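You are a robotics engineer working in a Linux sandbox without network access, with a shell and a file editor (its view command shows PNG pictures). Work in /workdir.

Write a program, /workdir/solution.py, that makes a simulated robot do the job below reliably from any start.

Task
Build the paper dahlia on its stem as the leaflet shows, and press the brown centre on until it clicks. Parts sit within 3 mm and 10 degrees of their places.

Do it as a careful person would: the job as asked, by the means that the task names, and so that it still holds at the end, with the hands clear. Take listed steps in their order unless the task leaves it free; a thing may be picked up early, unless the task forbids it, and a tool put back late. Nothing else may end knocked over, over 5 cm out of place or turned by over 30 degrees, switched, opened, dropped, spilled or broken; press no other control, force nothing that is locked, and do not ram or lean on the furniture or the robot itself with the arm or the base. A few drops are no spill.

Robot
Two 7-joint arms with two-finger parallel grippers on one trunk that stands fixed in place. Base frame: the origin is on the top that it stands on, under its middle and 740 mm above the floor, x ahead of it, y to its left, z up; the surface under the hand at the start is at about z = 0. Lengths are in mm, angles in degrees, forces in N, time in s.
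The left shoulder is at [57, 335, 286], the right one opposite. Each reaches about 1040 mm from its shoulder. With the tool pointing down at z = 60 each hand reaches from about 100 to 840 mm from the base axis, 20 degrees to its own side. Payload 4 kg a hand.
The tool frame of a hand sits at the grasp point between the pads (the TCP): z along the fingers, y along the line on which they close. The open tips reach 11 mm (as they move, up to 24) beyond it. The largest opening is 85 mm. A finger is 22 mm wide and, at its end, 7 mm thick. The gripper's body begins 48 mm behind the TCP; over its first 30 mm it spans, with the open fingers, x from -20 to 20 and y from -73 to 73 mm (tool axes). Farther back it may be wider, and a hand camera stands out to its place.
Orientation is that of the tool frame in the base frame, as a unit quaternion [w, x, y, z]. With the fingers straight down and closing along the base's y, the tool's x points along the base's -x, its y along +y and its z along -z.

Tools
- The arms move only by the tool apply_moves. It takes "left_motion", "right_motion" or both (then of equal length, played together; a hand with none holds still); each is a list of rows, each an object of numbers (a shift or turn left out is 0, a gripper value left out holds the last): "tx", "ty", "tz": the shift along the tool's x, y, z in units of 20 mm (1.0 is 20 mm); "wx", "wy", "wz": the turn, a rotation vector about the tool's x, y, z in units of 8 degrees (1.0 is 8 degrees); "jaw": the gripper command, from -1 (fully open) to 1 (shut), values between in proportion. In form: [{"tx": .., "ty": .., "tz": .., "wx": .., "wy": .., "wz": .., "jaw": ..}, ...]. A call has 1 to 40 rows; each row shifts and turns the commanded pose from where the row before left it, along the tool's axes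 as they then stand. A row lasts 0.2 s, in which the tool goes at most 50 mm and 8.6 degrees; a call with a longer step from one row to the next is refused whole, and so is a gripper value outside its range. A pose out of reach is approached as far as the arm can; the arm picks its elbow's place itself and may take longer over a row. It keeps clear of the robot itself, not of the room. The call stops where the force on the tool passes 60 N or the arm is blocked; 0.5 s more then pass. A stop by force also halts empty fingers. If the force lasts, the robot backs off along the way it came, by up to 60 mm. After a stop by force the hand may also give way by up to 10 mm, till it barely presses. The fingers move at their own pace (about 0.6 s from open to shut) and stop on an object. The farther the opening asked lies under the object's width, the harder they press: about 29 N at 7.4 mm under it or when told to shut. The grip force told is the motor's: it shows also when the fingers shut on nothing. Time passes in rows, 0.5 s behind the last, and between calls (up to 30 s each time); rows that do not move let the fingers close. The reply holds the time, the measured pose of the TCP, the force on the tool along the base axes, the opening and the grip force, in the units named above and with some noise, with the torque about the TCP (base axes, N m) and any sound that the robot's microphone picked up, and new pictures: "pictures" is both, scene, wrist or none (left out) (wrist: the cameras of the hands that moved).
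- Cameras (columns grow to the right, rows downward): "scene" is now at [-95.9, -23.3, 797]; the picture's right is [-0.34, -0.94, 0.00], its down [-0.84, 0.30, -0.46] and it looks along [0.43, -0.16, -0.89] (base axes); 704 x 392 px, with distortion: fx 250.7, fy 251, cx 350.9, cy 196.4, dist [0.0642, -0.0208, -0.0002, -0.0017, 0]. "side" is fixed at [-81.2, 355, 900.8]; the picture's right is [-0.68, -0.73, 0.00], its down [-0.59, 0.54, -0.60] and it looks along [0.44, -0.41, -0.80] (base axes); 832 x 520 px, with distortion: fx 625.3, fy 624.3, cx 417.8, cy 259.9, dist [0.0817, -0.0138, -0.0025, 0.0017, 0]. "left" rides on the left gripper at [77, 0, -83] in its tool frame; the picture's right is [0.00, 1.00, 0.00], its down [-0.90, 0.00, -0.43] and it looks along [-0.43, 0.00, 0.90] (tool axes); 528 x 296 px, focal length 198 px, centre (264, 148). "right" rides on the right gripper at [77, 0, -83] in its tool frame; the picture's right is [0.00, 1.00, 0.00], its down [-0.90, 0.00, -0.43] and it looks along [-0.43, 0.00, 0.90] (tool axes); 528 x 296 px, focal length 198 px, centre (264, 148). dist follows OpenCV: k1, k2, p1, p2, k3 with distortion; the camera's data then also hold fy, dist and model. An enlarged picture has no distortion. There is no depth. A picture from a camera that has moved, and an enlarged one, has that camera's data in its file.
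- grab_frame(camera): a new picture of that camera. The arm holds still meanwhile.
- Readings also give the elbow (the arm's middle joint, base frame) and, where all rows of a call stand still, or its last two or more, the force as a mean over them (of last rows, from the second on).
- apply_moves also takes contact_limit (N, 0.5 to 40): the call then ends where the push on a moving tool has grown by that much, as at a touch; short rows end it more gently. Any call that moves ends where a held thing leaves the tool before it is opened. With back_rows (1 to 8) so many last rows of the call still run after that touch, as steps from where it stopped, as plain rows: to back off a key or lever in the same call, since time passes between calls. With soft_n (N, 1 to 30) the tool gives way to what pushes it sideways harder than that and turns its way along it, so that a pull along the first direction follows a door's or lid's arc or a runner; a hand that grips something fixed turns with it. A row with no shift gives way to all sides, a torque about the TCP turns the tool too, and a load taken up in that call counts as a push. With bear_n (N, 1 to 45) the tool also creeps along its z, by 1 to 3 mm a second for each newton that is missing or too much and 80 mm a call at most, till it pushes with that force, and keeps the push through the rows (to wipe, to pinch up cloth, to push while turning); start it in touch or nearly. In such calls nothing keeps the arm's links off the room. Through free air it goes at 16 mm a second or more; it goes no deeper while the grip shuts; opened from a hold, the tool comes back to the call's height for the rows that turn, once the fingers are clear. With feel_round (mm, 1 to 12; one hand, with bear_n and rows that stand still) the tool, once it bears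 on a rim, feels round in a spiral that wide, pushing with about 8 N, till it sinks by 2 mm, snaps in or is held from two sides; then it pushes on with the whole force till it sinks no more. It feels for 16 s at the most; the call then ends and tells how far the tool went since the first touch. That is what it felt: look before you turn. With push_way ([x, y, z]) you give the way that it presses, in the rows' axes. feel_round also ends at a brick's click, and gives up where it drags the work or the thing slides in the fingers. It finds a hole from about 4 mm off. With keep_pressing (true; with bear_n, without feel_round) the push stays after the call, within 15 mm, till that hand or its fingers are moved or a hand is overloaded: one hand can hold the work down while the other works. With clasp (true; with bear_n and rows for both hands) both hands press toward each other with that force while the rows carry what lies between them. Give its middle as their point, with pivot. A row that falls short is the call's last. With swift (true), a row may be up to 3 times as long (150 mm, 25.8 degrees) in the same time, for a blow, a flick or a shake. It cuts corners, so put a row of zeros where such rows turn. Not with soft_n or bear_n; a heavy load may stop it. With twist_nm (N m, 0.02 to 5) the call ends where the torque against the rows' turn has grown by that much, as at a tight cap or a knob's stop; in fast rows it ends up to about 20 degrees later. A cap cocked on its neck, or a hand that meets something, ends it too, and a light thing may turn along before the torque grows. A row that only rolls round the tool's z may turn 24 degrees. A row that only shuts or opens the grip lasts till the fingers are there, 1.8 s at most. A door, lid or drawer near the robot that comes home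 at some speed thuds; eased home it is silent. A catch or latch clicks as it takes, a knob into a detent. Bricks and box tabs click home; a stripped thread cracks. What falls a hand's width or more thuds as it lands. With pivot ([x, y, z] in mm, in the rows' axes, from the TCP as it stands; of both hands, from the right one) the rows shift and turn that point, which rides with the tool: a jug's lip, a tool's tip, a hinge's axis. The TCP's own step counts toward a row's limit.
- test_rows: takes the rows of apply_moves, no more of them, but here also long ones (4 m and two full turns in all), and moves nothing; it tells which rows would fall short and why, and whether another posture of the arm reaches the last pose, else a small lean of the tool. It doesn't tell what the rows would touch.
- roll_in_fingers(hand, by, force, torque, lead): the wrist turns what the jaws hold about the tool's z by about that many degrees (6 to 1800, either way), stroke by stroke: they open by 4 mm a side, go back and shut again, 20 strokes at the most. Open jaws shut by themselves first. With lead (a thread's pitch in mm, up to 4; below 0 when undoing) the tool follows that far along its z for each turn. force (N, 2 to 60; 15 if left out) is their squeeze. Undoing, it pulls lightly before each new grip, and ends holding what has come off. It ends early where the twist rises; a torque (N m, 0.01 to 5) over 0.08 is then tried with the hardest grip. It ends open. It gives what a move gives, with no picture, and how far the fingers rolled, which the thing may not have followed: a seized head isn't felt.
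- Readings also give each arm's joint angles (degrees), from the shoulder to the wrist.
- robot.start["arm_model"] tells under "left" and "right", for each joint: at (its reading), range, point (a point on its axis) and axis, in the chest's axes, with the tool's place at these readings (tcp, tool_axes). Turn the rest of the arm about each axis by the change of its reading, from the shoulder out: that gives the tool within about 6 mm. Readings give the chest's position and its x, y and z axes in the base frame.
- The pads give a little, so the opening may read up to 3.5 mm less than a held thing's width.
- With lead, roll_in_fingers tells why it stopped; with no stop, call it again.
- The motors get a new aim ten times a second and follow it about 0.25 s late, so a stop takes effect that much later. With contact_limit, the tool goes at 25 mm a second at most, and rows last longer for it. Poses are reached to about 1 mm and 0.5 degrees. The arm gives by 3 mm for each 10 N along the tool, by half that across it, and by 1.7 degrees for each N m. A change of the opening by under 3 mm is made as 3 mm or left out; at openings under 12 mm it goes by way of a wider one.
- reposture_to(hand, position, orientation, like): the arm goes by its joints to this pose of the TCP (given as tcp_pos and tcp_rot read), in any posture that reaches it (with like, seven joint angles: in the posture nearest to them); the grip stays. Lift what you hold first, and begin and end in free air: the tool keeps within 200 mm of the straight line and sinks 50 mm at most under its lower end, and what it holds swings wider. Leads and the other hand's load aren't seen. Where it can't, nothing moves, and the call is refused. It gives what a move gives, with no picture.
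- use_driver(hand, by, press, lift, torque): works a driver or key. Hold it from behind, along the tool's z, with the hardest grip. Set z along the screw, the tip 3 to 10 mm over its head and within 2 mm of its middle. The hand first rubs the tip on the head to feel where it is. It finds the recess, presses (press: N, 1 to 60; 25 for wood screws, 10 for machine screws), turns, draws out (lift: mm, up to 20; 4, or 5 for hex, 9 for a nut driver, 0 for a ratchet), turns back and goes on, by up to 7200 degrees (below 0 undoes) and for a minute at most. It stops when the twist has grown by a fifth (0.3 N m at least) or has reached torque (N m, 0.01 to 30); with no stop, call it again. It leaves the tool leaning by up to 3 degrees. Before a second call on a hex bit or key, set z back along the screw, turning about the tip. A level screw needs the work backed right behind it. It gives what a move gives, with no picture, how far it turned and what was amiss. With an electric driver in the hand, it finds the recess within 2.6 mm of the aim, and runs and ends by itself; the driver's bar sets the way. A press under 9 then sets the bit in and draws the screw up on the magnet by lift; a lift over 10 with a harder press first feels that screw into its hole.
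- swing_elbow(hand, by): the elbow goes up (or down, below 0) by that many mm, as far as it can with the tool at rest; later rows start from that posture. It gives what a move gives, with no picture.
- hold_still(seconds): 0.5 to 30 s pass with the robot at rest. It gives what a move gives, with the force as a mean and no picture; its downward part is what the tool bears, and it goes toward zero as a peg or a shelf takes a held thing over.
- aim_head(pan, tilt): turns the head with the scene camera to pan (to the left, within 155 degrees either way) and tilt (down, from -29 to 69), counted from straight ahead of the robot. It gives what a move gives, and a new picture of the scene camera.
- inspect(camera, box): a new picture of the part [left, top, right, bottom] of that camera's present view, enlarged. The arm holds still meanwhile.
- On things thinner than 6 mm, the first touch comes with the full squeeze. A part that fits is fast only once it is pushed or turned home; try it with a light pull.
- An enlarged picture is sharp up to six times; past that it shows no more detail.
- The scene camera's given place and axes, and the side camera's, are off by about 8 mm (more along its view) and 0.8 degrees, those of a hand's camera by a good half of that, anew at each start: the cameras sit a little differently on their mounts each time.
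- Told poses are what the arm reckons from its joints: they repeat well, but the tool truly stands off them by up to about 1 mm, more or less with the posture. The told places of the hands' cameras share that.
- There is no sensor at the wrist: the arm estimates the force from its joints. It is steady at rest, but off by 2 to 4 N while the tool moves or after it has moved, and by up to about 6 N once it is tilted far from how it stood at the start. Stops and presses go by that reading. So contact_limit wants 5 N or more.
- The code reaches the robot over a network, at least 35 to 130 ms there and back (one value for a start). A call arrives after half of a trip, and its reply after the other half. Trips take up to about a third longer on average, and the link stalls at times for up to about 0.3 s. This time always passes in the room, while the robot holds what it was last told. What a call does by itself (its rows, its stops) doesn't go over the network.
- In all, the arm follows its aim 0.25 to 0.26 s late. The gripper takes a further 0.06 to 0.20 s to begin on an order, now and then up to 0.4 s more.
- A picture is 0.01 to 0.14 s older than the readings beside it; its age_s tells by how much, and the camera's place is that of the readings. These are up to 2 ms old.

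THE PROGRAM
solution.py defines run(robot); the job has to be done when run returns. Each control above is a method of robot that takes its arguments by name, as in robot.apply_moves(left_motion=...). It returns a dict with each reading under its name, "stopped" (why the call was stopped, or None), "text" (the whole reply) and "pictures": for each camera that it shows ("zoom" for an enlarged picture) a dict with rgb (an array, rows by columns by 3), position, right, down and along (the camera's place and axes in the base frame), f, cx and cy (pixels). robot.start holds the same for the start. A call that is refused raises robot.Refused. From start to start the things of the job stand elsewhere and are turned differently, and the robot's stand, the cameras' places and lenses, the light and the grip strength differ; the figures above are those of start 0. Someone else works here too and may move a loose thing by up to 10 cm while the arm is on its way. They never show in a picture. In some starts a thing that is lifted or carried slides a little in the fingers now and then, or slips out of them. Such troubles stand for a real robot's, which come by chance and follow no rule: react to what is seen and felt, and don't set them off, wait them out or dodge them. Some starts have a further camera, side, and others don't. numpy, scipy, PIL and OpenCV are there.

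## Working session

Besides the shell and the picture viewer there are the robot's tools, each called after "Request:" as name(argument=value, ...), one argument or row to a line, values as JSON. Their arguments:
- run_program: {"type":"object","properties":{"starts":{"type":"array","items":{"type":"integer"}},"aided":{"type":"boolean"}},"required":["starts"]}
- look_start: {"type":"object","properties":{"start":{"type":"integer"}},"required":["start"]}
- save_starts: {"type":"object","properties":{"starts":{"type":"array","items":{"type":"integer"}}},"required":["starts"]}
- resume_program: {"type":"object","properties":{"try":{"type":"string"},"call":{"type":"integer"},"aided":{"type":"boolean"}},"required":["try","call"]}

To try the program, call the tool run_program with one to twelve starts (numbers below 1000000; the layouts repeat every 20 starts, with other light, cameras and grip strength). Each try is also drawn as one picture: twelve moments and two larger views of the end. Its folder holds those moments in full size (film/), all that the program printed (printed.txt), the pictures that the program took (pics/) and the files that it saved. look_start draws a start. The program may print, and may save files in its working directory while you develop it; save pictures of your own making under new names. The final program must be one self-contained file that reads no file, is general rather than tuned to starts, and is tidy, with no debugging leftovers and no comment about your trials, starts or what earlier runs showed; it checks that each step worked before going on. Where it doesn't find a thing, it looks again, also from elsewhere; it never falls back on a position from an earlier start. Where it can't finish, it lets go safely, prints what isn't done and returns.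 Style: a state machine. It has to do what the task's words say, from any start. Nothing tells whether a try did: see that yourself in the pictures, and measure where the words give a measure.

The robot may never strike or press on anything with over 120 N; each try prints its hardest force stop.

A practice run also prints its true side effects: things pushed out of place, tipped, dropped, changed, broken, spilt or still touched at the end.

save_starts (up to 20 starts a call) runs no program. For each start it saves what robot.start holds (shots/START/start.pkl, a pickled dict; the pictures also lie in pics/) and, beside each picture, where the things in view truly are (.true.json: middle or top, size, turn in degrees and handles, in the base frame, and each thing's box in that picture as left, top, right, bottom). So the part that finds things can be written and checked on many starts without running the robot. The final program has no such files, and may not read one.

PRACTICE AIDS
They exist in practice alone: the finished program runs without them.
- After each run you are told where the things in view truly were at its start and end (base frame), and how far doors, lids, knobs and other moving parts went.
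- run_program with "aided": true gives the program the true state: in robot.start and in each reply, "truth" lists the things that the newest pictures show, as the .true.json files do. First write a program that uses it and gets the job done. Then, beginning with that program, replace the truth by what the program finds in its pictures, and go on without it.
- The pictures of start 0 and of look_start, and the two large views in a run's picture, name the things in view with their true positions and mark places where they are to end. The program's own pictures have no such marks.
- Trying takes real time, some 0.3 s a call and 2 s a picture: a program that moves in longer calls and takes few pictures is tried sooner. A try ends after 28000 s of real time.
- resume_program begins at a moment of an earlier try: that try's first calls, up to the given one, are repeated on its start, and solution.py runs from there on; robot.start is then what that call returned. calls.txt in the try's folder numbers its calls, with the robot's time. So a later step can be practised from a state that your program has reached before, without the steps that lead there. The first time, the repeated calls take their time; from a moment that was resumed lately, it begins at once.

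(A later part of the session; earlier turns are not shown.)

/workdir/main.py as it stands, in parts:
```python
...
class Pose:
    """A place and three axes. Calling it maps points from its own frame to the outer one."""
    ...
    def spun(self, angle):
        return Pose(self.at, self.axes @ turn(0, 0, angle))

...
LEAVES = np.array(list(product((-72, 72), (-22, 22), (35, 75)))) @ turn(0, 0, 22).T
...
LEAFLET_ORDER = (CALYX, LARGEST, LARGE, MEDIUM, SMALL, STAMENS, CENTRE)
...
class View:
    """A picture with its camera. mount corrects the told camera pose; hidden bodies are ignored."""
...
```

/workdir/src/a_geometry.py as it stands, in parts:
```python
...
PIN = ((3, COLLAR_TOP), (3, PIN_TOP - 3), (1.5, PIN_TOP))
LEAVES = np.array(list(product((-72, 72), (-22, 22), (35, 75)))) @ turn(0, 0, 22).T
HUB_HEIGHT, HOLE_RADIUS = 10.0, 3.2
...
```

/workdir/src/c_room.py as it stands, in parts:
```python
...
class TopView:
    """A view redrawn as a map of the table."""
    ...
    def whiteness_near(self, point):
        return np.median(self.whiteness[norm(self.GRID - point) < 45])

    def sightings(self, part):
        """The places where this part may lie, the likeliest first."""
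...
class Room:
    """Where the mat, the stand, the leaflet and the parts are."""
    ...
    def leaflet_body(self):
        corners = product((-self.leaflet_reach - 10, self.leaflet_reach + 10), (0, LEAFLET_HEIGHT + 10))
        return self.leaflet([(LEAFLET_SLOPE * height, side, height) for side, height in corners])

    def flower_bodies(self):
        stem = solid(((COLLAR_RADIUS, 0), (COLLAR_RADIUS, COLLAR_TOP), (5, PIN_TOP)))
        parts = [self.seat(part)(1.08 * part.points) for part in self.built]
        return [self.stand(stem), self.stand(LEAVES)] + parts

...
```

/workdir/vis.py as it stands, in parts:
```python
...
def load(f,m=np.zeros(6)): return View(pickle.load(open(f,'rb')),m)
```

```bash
            stops = [hand] + [before.raised_to(z) for z in np.linspace(before.at[2], entry.at[2], 5)]
            centres = np.array([stop(HAND_BALLS[:, :3]) for stop in stops])
            gap = min(self.room.clearance(centres, HAND_BALLS[:, 3]).min(),
                      (centres[..., 2] - HAND_BALLS[:, 3]).min() - MAT_TOP)
            if gap > 4:
                cost += 0.25 * max(30 - gap, 0) + 0.1 * max(25 - slack, 0) + 0.01 * abs(winding - 150)
                rated.append((cost + 0.004 * norm(hand.at - arm.shoulder), arm, hand))
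        refused = []
        for _, arm, hand in sorted(rated, key=lambda option: option[0]):
            if any(arm is other and norm(hand(WRIST) - wrist) < 12 for other, wrist in refused):
                continue
            self.use(arm)
            way = self.way_in(hand)
            if arm.reaches(*way, *way[::-1][1:]):
                return arm, hand
            refused.append((arm, hand(WRIST)))
            if len(refused) > 40:
                break
        raise Setback('no hand can get there')


def run(robot):
    Builder(robot).run()
E
cat > build.sh <<'E'
cd /workdir; cat src/a_geometry.py src/b_vision.py src/c_room.py src/d_arm.py src/e_job.py > main.py
if [ "$1" = final ]; then cp main.py solution.py; else cat main.py src/dev.py "$@" > solution.py; fi
E
cat > src/dev.py <<'E'


# ======== development only ========
import time as _time
np.set_printoptions(precision=1, suppress=True, linewidth=200)
_T = {'truth': {}, 't': 0, 'n': 0, 'calls': 0, 'state': ''}
_NAMES = {CENTRE.name: 'flower centre'}
class _Spy:
    def __init__(s, r): s._r = r; s.start = r.start; s.Refused = r.Refused
    def __getattr__(s, n):
        f = getattr(s._r, n)
        def g(**k):
            o = f(**k); _T['calls'] += 1
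            for t in o.get('truth') or []: _T['truth'][t['name']] = t
            _T['t'] = o.get('time', _T['t'])
            if n == 'test_rows' and 'short' in o['text']: print('     test_rows:', o['text'][:230])
            if o.get('stopped') or o.get('heard') or 'short' in o['text'] and n != 'test_rows':
                h = 'left' if 'left_motion' in k else 'right'
                print('     #%d t=%s stopped=%s heard=%s' % (_T['calls'], _T['t'], (o.get('stopped') or '')[:150], o.get('heard')), o.get(h + '_tcp_pos'), o.get(h + '_ft_force'), 'w', o.get(h + '_width'), [l[:200] for l in o['text'].split('\n') if 'short' in l])
            return o
        return g
def _tr(part):
    t = _T['truth'].get(_NAMES.get(part.name, part.name))
    return '' if not t else ' TRUE c%s yaw %s tilt %s z%s' % (t['centre'], t['yaw'], t['tilt'], t['foot_top_z'])
def _ps(p): return 'at%s lean%s yaw %.1f' % (p.at, lean_to(p.axis)[:2], p.yaw)
def _save(view, part, pose, tag, edges=None):
    im = (255 * (view.image / 255) ** .75).astype(np.uint8)[:, :, ::-1].copy()
    cv2.drawContours(im, cv2.findContours((view.usable < .5).astype(np.uint8), cv2.RETR_LIST, cv2.CHAIN_APPROX_NONE)[0], -1, (255, 0, 0), 1)
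    if edges is None:
        m = coloured(view.hsv, part.colour); d = Silhouettes(part, [view]).drawn(pose)[0] > 0; u = view.usable > 0
        im[d & ~m & u] = (255, 255, 0); im[~d & m & u] = 255
    else:
        for p in view.project(pose(edges(view, pose)[0])): cv2.circle(im, tuple(int(x) for x in np.round(p * 4)), 3, (255, 255, 0), -1, shift=2)
    _T['n'] += 1; cv2.imwrite('d%03d_%s_%s.jpg' % (_T['n'], _T['state'], tag), im, [cv2.IMWRITE_JPEG_QUALITY, 92])
_refine = refine
def refine(part, views, pose, give):
    p, o = _refine(part, views, pose, give)
    print('   refine d%03d' % (_T['n'] + 1), _ps(p), 'overlap %.2f' % o, _tr(part))
    for v in views[:2 if _T['state'] == 'examine' else 1]: _save(v, part, p, part.name.split()[0])
    return p, o
_sharpen = Builder.sharpen
def _sh(self, pose):
    global fit_pose
    keep = fit_pose
    def spy(views, edges, pose, give, reaches):
        p, s = keep(views, edges, pose, give, reaches); _save(views[0], self.part, p, 'core', edges)
        print('   sharpen d%03d' % _T['n'], p.at - pose.at, 'share %.2f' % s, 'rel', _ps(self.arm.pose.inverse() @ p), 'w', self.arm.opening); return p, s
    fit_pose = spy
    try: return _sharpen(self, pose)
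    finally: fit_pose = keep
Builder.sharpen = _sh
_cal = calibrate
def calibrate(views, rough):
    m, s, sh = _cal(views, rough); print('   mount', np.round(m, 2).tolist(), 'stand', np.round(s.at, 2).tolist(), 'from', rough.at, 'share %.2f' % sh); return m, s, sh
_choose = Builder.choose
def _ch(self, options):
    t0 = _time.time(); arm, hand = _choose(self, options)
    print('   choose', arm.side, _ps(hand), 'wind %.0f slack %.0f' % (arm.winding(hand), arm.slack(hand)), 'skew %.0f' % (self.found.inverse() @ hand).tilt, '%.1fs' % (_time.time() - t0)); return arm, hand
Builder.choose = _ch
_feel = Arm.feel
def _fe(self, shift, limit=6):
    left = _feel(self, shift, limit); print('   feel', shift, 'left %.1f' % left, self.pose.at); return left
Arm.feel = _fe
def _wrap_state(name):
    f = getattr(Builder, name)
    def g(self):
        _T['state'] = name; print('[%s] %s #%d t=%s %s' % (name, self.part.name, _T['calls'], _T['t'], self.arm.side)); r = f(self)
        if name == 'survey': print('   mat', _ps(self.room.mat), self.room.mat_reach, 'stand', self.room.stand.at, 'leaflet', _ps(self.room.leaflet), self.room.leaflet_reach)
        return r
    setattr(Builder, name, g)
for _s in State:
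    if hasattr(Builder, _s.name.lower()): _wrap_state(_s.name.lower())
def run(robot):
    Builder(_Spy(robot)).run()
E
sh build.sh; python3 - <<'E'
exec(open('/workdir/main.py').read())
import pickle
np.set_printoptions(precision=3,suppress=True)
print(FINGERS_DOWN@HAND_CAMERA.axes, FINGERS_DOWN@HAND_CAMERA.at)
for R in ('010_start7','010_start11'):
    v=View(pickle.load(open(f'/workdir/runs/{R}/scene1.pkl','rb'))); r=Room(v)
    print(r.mat.at,r.mat.yaw,r.mat_reach,r.stand.at,r.leaflet.at,r.leaflet.yaw,r.leaflet_reach)
    v=View(pickle.load(open(f'/workdir/runs/{R}/scene1.pkl','rb')),hidden=[r.leaflet_body(),*r.flower_bodies()]); t=TopView(v)
    for p in LEAFLET_ORDER: print(p.name,t.sightings(p))
    ims=[]
    for k in (0,1,7):
        d=pickle.load(open(f'/workdir/runs/{R}/cal_left_{k}.pkl','rb')); v=View(d,np.load(f'/workdir/runs/{R}/mount_left.npy'),[Pose([315,-25 if '7' in R else -75,9]).spun(-90)(LEAVES)])
        ims.append((v.image*(.6+.4*v.usable[...,None]))[:,:,::-1])
cv2.imwrite('/workdir/pics/m1.png',np.hstack(ims))
E
```

```text
[[ 0.    -0.903 -0.431]
 [ 1.     0.     0.   ]
 [ 0.    -0.431  0.903]] [ 77.   0. -83.]Traceback (most recent call last):
  File "<stdin>", line 6, in <module>
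  File "<string>", line 564, in __init__
  File "<string>", line 583, in find_stand
Setback: the stand is not in sight
```

View /workdir/pics/m1.png

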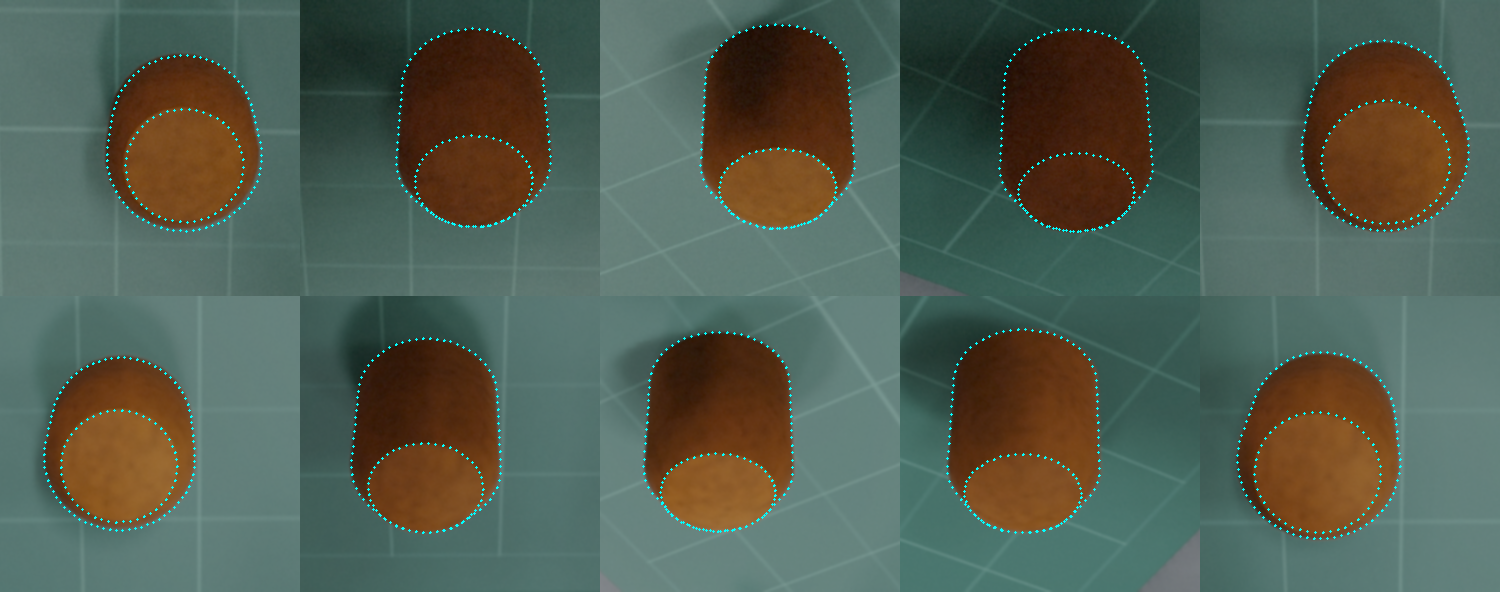

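```bash
cd /workdir && sed -i 's/return np.median(self.whiteness\[norm(self.GRID - point) < 45\])/return np.percentile(self.whiteness[norm(self.GRID - point) < 55], 85)/' src/c_room.py && sh build.sh && cat > t_room.py <<'E'
exec(open('/workdir/main.py').read())
import pickle,json,glob
np.set_printoptions(precision=0,suppress=True)
ims=[]
for R in ('010_start7','010_start11'):
    v=View(pickle.load(open(f'/workdir/runs/{R}/scene1.pkl','rb'))); r=Room(v)
    print(r.mat.at,r.mat.yaw,r.mat_reach,r.stand.at,r.leaflet.at,r.leaflet.yaw,r.leaflet_reach)
    v=View(pickle.load(open(f'/workdir/runs/{R}/scene1.pkl','rb')),hidden=[r.leaflet_body(),*r.flower_bodies()]); t=TopView(v)
    print([t.sightings(p) for p in LEAFLET_ORDER])
    for h,k in (('left',0),('right',0),('left',7)):
        d=pickle.load(open(f'/workdir/runs/{R}/cal_{h}_{k}.pkl','rb')); v=View(d,np.load(f'/workdir/runs/{R}/mount_{h}.npy'),[Pose([315,-25 if '7' in R else -75,9]).spun(-90)(LEAVES)])
        ims.append((v.image*(.6+.4*v.usable[...,None]))[:,:,::-1])
cv2.imwrite('/workdir/pics/m1.png',np.vstack([np.hstack(ims[:3]),np.hstack(ims[3:])]))
E
python3 t_room.py
```

```text
[354.  -8.   9.] -90.81265258789062 [370. 151.] [307. -10.   9.] [522. -18.   0.] -2.169257589728499 215.0
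[[array([ 267., -189.,   14.])], [array([417., 172.,  15.])], [array([ 421., -224.,   19.])], [array([248., 370.,  23.])], [array([234., 201.,  25.])], [array([ 219., -358.,   21.])], [array([455., 294.,  22.])]]
[370. -74.   9.] -90.74405670166016 [378. 154.] [324. -77.   9.] [550. -85.   0.] -2.910837826167739 218.0
[[array([ 252., -237.,   14.])], [array([450., 116.,  15.])], [array([ 473., -256.,   19.])], [array([254., 324.,  23.])], [array([215.,  95.,  25.])], [array([ 238., -380.,   21.])], [array([393., 259.,  22.])]][ WARN:0@0.470] global loadsave.cpp:1063 imwrite_ Unsupported depth image for selected encoder is fallbacked to CV_8U.
```

View /workdir/pics/m1.png

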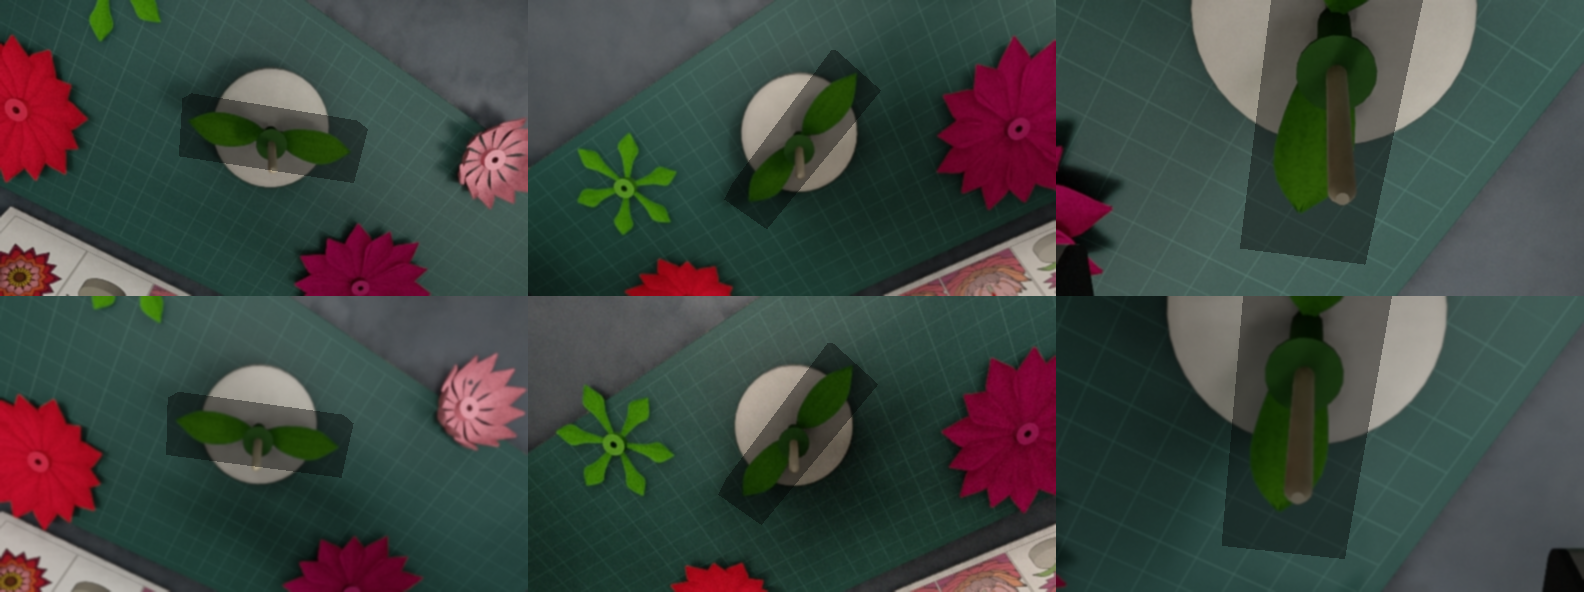

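```bash
cd /workdir && sed -i 's/product((-72, 72), (-22, 22), (35, 75))/product((-69, 69), (-20, 20), (42, 72))/' src/a_geometry.py && sh build.sh
```

```text
(no output)
```

Request:
run_program(
  starts=[26,31,37,38],
  aided=true,
)

```text
start 26: the program ran to its end; ended at 916 s after 704 calls; force stops 0; side effects: none; picture: runs/011_start26/film.png
truly, at the start (base frame, mm): calyx middle [265.0, -187.0, 14.0], turned -172.0 degrees; largest petal ring middle [415.0, 152.0, 16.0], turned -90.0 degrees; large petal ring middle [455.0, -208.0, 20.0], turned -91.0 degrees; medium petal ring middle [246.0, 319.0, 24.0], turned -18.0 degrees; small petal ring middle [233.0, 115.0, 25.0], turned -34.0 degrees; stamen ring middle [240.0, -317.0, 21.0], turned -132.0 degrees; flower centre middle [477.0, 304.0, 23.0], turned -37.0 degrees; dahlia leaflet middle [641.0, -57.0, 133.0], turned -89.0 degrees; dahlia stem stand middle [315.0, -25.0, 86.0], turned -90.0 degrees; dahlia project board middle [360.0, -25.0, 5.0], turned -90.0 degrees
truly, at the end (base frame, mm): calyx middle [314.0, -25.0, 99.0], turned 155.0 degrees; largest petal ring middle [313.0, -27.0, 110.0], turned -141.0 degrees; large petal ring middle [316.0, -24.0, 125.0], turned 13.0 degrees; medium petal ring middle [314.0, -24.0, 139.0], turned 31.0 degrees; small petal ring middle [314.0, -24.0, 150.0], turned 32.0 degrees; stamen ring middle [240.0, -317.0, 21.0], turned -132.0 degrees; flower centre middle [477.0, 304.0, 23.0], turned -37.0 degrees
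    40.2] lean[-0.9 -0.1] yaw 72.5 wind 147 slack 48 skew 0 2.0s
   refine d154 at[ 239.6 -318.1    8.3] lean[-0.5  0. ] yaw 12.2 overlap 0.60  TRUE c[240.0, -317.0, 21.0] yaw -132.0 tilt 0 z[9.0, 33.0]
stamen ring, grasp: it has moved
[recover] stamen ring #643 t=801.2 left
[find] stamen ring #644 t=803.9 left
[examine] stamen ring #647 t=810.5 left
   refine d155 at[ 239.5 -318.3    7.5] lean[-0.5  0.1] yaw 12.3 overlap 0.94  TRUE c[240.0, -317.0, 21.0] yaw -132.0 tilt 0 z[9.0, 33.0]
[grasp] stamen ring #653 t=817.7 right
   choose left at[ 239.6 -318.1   40.7] lean[-0.5  0.1] yaw 72.3 wind 147 slack 45 skew 0 3.6s
   refine d157 at[ 239.4 -317.7    9.1] lean[0.5 0.7] yaw 12.1 overlap 0.62  TRUE c[240.0, -317.0, 21.0] yaw -132.0 tilt 0 z[9.0, 33.0]
stamen ring, grasp: it has moved
[recover] stamen ring #658 t=827.9 left
[find] stamen ring #659 t=829.9 left
[examine] stamen ring #662 t=836.6 left
   refine d158 at[ 239.4 -317.9    8.5] lean[0.9 0.3] yaw 12.5 overlap 0.94  TRUE c[240.0, -317.0, 21.0] yaw -132.0 tilt 0 z[9.0, 33.0]
[grasp] stamen ring #668 t=844.7 right
   choose left at[ 239.6 -318.4   41.7] lean[0.9 0.3] yaw 72.5 wind 147 slack 37 skew 0 3.2s
   refine d160 at[ 239.4 -317.7    9.5] lean[0.6 0.6] yaw 12.1 overlap 0.58  TRUE c[240.0, -317.0, 21.0] yaw -132.0 tilt 0 z[9.0, 33.0]
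stamen ring, grasp: it has moved
[recover] stamen ring #673 t=855.2 left
[find] stamen ring #674 t=857.1 left
[examine] stamen ring #677 t=864.6 left
   refine d161 at[ 239.4 -318.3    7.2] lean[-0.2  0.5] yaw 12.2 overlap 0.94  TRUE c[240.0, -317.0, 21.0] yaw -132.0 tilt 0 z[9.0, 33.0]
[grasp] stamen ring #683 t=872.0 right
   choose left at[ 239.7 -318.1   40.4] lean[-0.2  0.5] yaw 72.2 wind 146 slack 43 skew 0 3.3s
   refine d163 at[ 239.3 -317.8    8.7] lean[0.5 1. ] yaw 12.0 overlap 0.62  TRUE c[240.0, -317.0, 21.0] yaw -132.0 tilt 0 z[9.0, 33.0]
stamen ring, grasp: it has moved
[recover] stamen ring #688 t=882.6 left
[find] stamen ring #689 t=885.3 left
[examine] stamen ring #692 t=891.9 left
   refine d164 at[ 239.4 -318.4    6.7] lean[-0.4  0. ] yaw 12.1 overlap 0.94  TRUE c[240.0, -317.0, 21.0] yaw -132.0 tilt 0 z[9.0, 33.0]
[grasp] stamen ring #698 t=899.0 right
   choose left at[ 239.4 -318.1   39.9] lean[-0.4  0. ] yaw 72.1 wind 146 slack 45 skew 0 3.0s
   refine d166 at[ 239.4 -317.9    8.1] lean[0.1 0.5] yaw 11.8 overlap 0.60  TRUE c[240.0, -317.0, 21.0] yaw -132.0 tilt 0 z[9.0, 33.0]
stamen ring, grasp: it has moved
Not done: stamen ring, brown centre

start 31: the program ran to its end; ended at 499 s after 385 calls; force stops 0; side effects: none; picture: runs/011_start31/film.png
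truly, at the start (base frame, mm): calyx middle [246.0, -233.0, 14.0], turned -11.0 degrees; largest petal ring middle [427.0, 112.0, 16.0], turned -173.0 degrees; large petal ring middle [452.0, -247.0, 20.0], turned 180.0 degrees; medium petal ring middle [235.0, 305.0, 21.0], turned 179.0 degrees; small petal ring middle [203.0, 88.0, 23.0], turned -163.0 degrees; stamen ring middle [229.0, -368.0, 21.0], turned -89.0 degrees; flower centre middle [373.0, 248.0, 23.0], turned 175.0 degrees; dahlia leaflet middle [638.0, -65.0, 133.0], turned -92.0 degrees; dahlia stem stand middle [315.0, -75.0, 86.0], turned -90.0 degrees; dahlia project board middle [360.0, -75.0, 5.0], turned -90.0 degrees
truly, at the end (base frame, mm): calyx middle [314.0, -75.0, 99.0], turned -31.0 degrees; largest petal ring middle [313.0, -73.0, 110.0], turned 117.0 degrees; large petal ring middle [314.0, -77.0, 125.0], turned -85.0 degrees; medium petal ring middle [235.0, 305.0, 21.0], turned 179.0 degrees; small petal ring middle [203.0, 88.0, 23.0], turned -163.0 degrees; stamen ring middle [229.0, -368.0, 21.0], turned -89.0 degrees; flower centre middle [373.0, 248.0, 23.0], turned 175.0 degrees
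46.9]
large petal ring, regrip: the fingers have not closed on it
[recover] large petal ring #302 t=376.0 right
[find] large petal ring #303 t=377.6 right
[examine] large petal ring #306 t=382.2 right
   refine d061 at[315.1 -73.2 115.8] lean[-2.9 -0.5] yaw 16.9 overlap 0.89  TRUE c[315.0, -77.0, 125.0] yaw -86.0 tilt 0 z[114.0, 136.0]
[verify] large petal ring #313 t=391.6 right
   refine d063 at[314.7 -72.8 118.3] lean[-1.  0.] yaw -86.1 overlap 0.91  TRUE c[315.0, -77.0, 125.0] yaw -86.0 tilt 0 z[114.0, 136.0]
[regrip] large petal ring #316 t=395.2 right
   feel [ -0.  -0. -30.] left -0.7 [314.6 -72.6 146.7]
large petal ring, regrip: the fingers have not closed on it
[recover] large petal ring #324 t=408.4 right
[find] large petal ring #325 t=410.1 right
[examine] large petal ring #328 t=414.5 right
   refine d064 at[315.  -73.2 116. ] lean[-3.   0.1] yaw 119.9 overlap 0.89  TRUE c[315.0, -77.0, 125.0] yaw -86.0 tilt 0 z[114.0, 136.0]
[verify] large petal ring #335 t=425.2 right
   refine d066 at[314.8 -72.8 118.2] lean[-1.3  0. ] yaw -85.8 overlap 0.90  TRUE c[315.0, -77.0, 125.0] yaw -86.0 tilt 0 z[114.0, 136.0]
[regrip] large petal ring #338 t=429.8 right
   feel [ -0.  -0. -30.] left -0.2 [315.  -72.5 146.8]
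large petal ring, regrip: the fingers have not closed on it
[recover] large petal ring #346 t=442.4 right
[find] large petal ring #347 t=444.0 right
[examine] large petal ring #350 t=448.3 right
   refine d067 at[315.2 -73.3 115.7] lean[-2.8 -0.1] yaw 120.1 overlap 0.89  TRUE c[315.0, -77.0, 125.0] yaw -85.0 tilt 0 z[114.0, 136.0]
[verify] large petal ring #357 t=458.1 right
   refine d069 at[314.6 -72.5 118.9] lean[-0.5  1. ] yaw -85.8 overlap 0.91  TRUE c[315.0, -77.0, 125.0] yaw -85.0 tilt 0 z[114.0, 136.0]
[regrip] large petal ring #360 t=461.8 right
   feel [ -0.  -0. -30.] left -0.6 [314.1 -72.8 147.5]
large petal ring, regrip: the fingers have not closed on it
[recover] large petal ring #370 t=476.0 right
[find] large petal ring #371 t=477.7 right
[examine] large petal ring #374 t=482.2 right
   refine d070 at[314.5 -73.6 115.9] lean[-3.5 -0.3] yaw 68.7 overlap 0.89  TRUE c[314.0, -77.0, 125.0] yaw -85.0 tilt 0 z[114.0, 136.0]
[verify] large petal ring #381 t=491.7 right
   refine d072 at[314.2 -73.  119.2] lean[-1.  1.] yaw -85.8 overlap 0.91  TRUE c[314.0, -77.0, 125.0] yaw -85.0 tilt 0 z[114.0, 136.0]
[regrip] large petal ring #384 t=495.4 right
Not done: large petal ring, medium petal ring, small petal ring, stamen ring, brown centre

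start 37: the program ran to its end; ended at 874 s after 752 calls; force stops 0; side effects: dahlia centre is still touched; picture: runs/011_start37/film.png
truly, at the start (base frame, mm): calyx middle [205.0, -184.0, 13.0], turned -17.0 degrees; largest petal ring middle [415.0, 152.0, 16.0], turned -90.0 degrees; large petal ring middle [422.0, -237.0, 20.0], turned -90.0 degrees; medium petal ring middle [259.0, 338.0, 24.0], turned -61.0 degrees; small petal ring middle [226.0, 161.0, 25.0], turned -142.0 degrees; stamen ring middle [201.0, -318.0, 18.0], turned -105.0 degrees; flower centre middle [457.0, 299.0, 23.0], turned -78.0 degrees; dahlia leaflet middle [629.0, 11.0, 133.0], turned -90.0 degrees; dahlia stem stand middle [315.0, -25.0, 86.0], turned -90.0 degrees; dahlia project board middle [360.0, -25.0, 5.0], turned -90.0 degrees
truly, at the end (base frame, mm): calyx middle [314.0, -24.0, 99.0], turned -30.0 degrees; largest petal ring middle [317.0, -26.0, 110.0], turned -38.0 degrees; large petal ring middle [317.0, -24.0, 125.0], turned 13.0 degrees; medium petal ring middle [315.0, -25.0, 139.0], turned -31.0 degrees; small petal ring middle [314.0, -25.0, 150.0], turned 89.0 degrees; stamen ring middle [315.0, -25.0, 156.0], turned -165.0 degrees; flower centre middle [401.0, 502.0, 394.0], turned -155.0 degrees
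shoulder); short by 2.0 mm and 7.0 degrees)']
     #740 t=860.6 stopped= heard=None [310.7, -21.8, 228.1] [1.5, 2.2, 0.0] w 23.8 ['left hand out of reach, approached as far as the arm can: row 1 (row 1: joint 3, 6 at its end (1 is at the shoulder); short by 8.0 mm and 5.0 degrees)']
brown centre, align: the left arm fell short
[recover] brown centre #740 t=860.6 left
[set_down] brown centre #741 t=861.4 left
brown centre, set_down: no hand can get there
[recover] brown centre #741 t=861.4 left
[align] brown centre #742 t=862.2 left
     #743 t=863.0 stopped= heard=None [310.5, -22.1, 229.7] [1.8, 2.2, -0.1] w 23.8 ['left hand out of reach, approached as far as the arm can: row 1 (row 1: joint 3, 6 at its end (1 is at the shoulder); short by 2.0 mm and 6.0 degrees)']
     #744 t=863.7 stopped= heard=None [309.3, -22.0, 228.8] [1.7, 2.1, 0.0] w 23.8 ['left hand out of reach, approached as far as the arm can: row 1 (row 1: joint 3, 6 at its end (1 is at the shoulder); short by 8.0 mm and 5.0 degrees)']
brown centre, align: the left arm fell short
[recover] brown centre #744 t=863.7 left
[align] brown centre #745 t=864.5 left
     #746 t=865.2 stopped= heard=None [308.5, -22.0, 228.8] [0.8, 2.0, -0.3] w 23.8 ['left hand out of reach, approached as far as the arm can: row 1 (row 1: joint 3, 6 at its end (1 is at the shoulder); short by 3.0 mm and 6.0 degrees)']
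     #747 t=866.0 stopped= heard=None [307.1, -22.3, 227.8] [0.9, 2.1, -0.3] w 23.8 ['left hand out of reach, approached as far as the arm can: row 1 (row 1: joint 3, 6 at its end (1 is at the shoulder); short by 8.0 mm and 5.0 degrees)']
brown centre, align: the left arm fell short
[recover] brown centre #747 t=866.0 left
[set_down] brown centre #748 t=866.7 left
brown centre, set_down: no hand can get there
[recover] brown centre #748 t=866.7 left
[align] brown centre #749 t=867.6 left
     #750 t=868.3 stopped= heard=None [307.2, -22.2, 229.5] [1.1, 2.1, -0.6] w 23.8 ['left hand out of reach, approached as far as the arm can: row 1 (row 1: joint 3, 6 at its end (1 is at the shoulder); short by 3.0 mm and 6.0 degrees)']
     #751 t=869.0 stopped= heard=None [305.6, -22.2, 227.9] [1.6, 1.9, 0.6] w 23.8 ['left hand out of reach, approached as far as the arm can: row 1 (row 1: joint 3, 6 at its end (1 is at the shoulder); short by 8.0 mm and 5.0 degrees)']
brown centre, align: the left arm fell short
[set_down] brown centre #751 t=869.0 left
While withdrawing: no hand can get there
Not done: brown centre

start 38: the program ran to its end; ended at 925 s after 639 calls; force stops 0; side effects: none; picture: runs/011_start38/film.png
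truly, at the start (base frame, mm): calyx middle [191.0, -152.0, 14.0], turned 28.0 degrees; largest petal ring middle [365.0, 202.0, 16.0], turned -90.0 degrees; large petal ring middle [390.0, -156.0, 20.0], turned 108.0 degrees; medium petal ring middle [232.0, 393.0, 24.0], turned 71.0 degrees; small petal ring middle [204.0, 197.0, 25.0], turned -170.0 degrees; stamen ring middle [165.0, -283.0, 21.0], turned 33.0 degrees; flower centre middle [137.0, 83.0, 12.0], turned 72.0 degrees; dahlia leaflet middle [594.0, 50.0, 133.0], turned -91.0 degrees; dahlia project board middle [310.0, 25.0, 5.0], turned -90.0 degrees; dahlia stem stand middle [265.0, 25.0, 86.0], turned -90.0 degrees
truly, at the end (base frame, mm): calyx middle [265.0, 25.0, 99.0], turned -33.0 degrees; largest petal ring middle [263.0, 24.0, 110.0], turned -142.0 degrees; large petal ring middle [262.0, 26.0, 125.0], turned 167.0 degrees; medium petal ring middle [264.0, 25.0, 139.0], turned 149.0 degrees; small petal ring middle [265.0, 25.0, 150.0], turned -150.0 degrees; stamen ring middle [165.0, -283.0, 21.0], turned 33.0 degrees; flower centre middle [137.0, 83.0, 12.0], turned 72.0 degrees
n ring #596 t=843.2 left
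     #600 t=848.1 stopped= heard=None [165.4, -292.3, 230.2] [-0.7, 2.2, 0.3] w 85.1 ["right hand out of reach, approached as far as the arm can: row 2 (row 2: the arm would meet the robot's body; short by 0.0 mm and 5.0 degrees)"]
   refine d125 at[ 166.5 -285.     5.4] lean[-1.1 -2. ] yaw -2.5 overlap 0.92  TRUE c[165.0, -283.0, 21.0] yaw 33.0 tilt 0 z[9.0, 33.0]
[grasp] stamen ring #602 t=849.2 right
     test_rows: left hand would fall short: row 7, 8, 9, 10 (row 7: the arm would meet the other arm; short by 146.0 mm and 0.0 degrees; another posture of the arm reaches the last pose)
   choose left at[ 166.2 -284.2   38.6] lean[-2.   1.9] yaw -167.5 wind 271 slack 101 skew 4 4.4s
   refine d127 at[ 166.3 -284.7    6.8] lean[-0.7 -2.4] yaw -2.5 overlap 0.59  TRUE c[165.0, -283.0, 21.0] yaw 33.0 tilt 0 z[9.0, 33.0]
stamen ring, grasp: it has moved
[recover] stamen ring #608 t=860.5 left
[find] stamen ring #609 t=863.2 left
[examine] stamen ring #612 t=870.8 left
     #616 t=875.8 stopped= heard=None [163.8, -291.6, 230.2] [-0.4, 0.1, -1.2] w 85.1 ["right hand out of reach, approached as far as the arm can: row 2 (row 2: the arm would meet the robot's body; short by 0.0 mm and 5.0 degrees)"]
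   refine d128 at[ 166.1 -284.7    6.5] lean[-0.4 -0.8] yaw -2.5 overlap 0.93  TRUE c[165.0, -283.0, 21.0] yaw 33.0 tilt 0 z[9.0, 33.0]
[grasp] stamen ring #618 t=876.9 right
   choose left at[ 165.6 -284.4   39.7] lean[-0.4 -0.8] yaw 162.5 wind 243 slack 95 skew 0 2.3s
   refine d130 at[ 165.7 -284.4    7.9] lean[-0.7 -0.5] yaw -3.1 overlap 0.61  TRUE c[165.0, -283.0, 21.0] yaw 33.0 tilt 0 z[9.0, 33.0]
stamen ring, grasp: it has moved
[recover] stamen ring #623 t=888.1 left
[find] stamen ring #624 t=890.8 left
[examine] stamen ring #627 t=898.5 left
     #631 t=904.8 stopped= heard=None [163.6, -288.5, 229.7] [0.5, 1.0, 1.9] w 85.1 ["right hand out of reach, approached as far as the arm can: row 2 (row 2: the arm would meet the robot's body; short by 0.0 mm and 6.0 degrees)"]
   refine d131 at[ 166.1 -284.8    7.2] lean[-0.4 -1.2] yaw -2.5 overlap 0.93  TRUE c[165.0, -283.0, 21.0] yaw 33.0 tilt 0 z[9.0, 33.0]
[grasp] stamen ring #633 t=905.9 right
   choose left at[ 165.3 -284.6   40.4] lean[-0.4 -1.2] yaw 162.5 wind 243 slack 95 skew 0 5.1s
   refine d133 at[ 166.  -284.5    8.4] lean[-0.7 -1.8] yaw -2.9 overlap 0.60  TRUE c[165.0, -283.0, 21.0] yaw 33.0 tilt 0 z[9.0, 33.0]
stamen ring, grasp: it has moved
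Not done: stamen ring, brown centre
```

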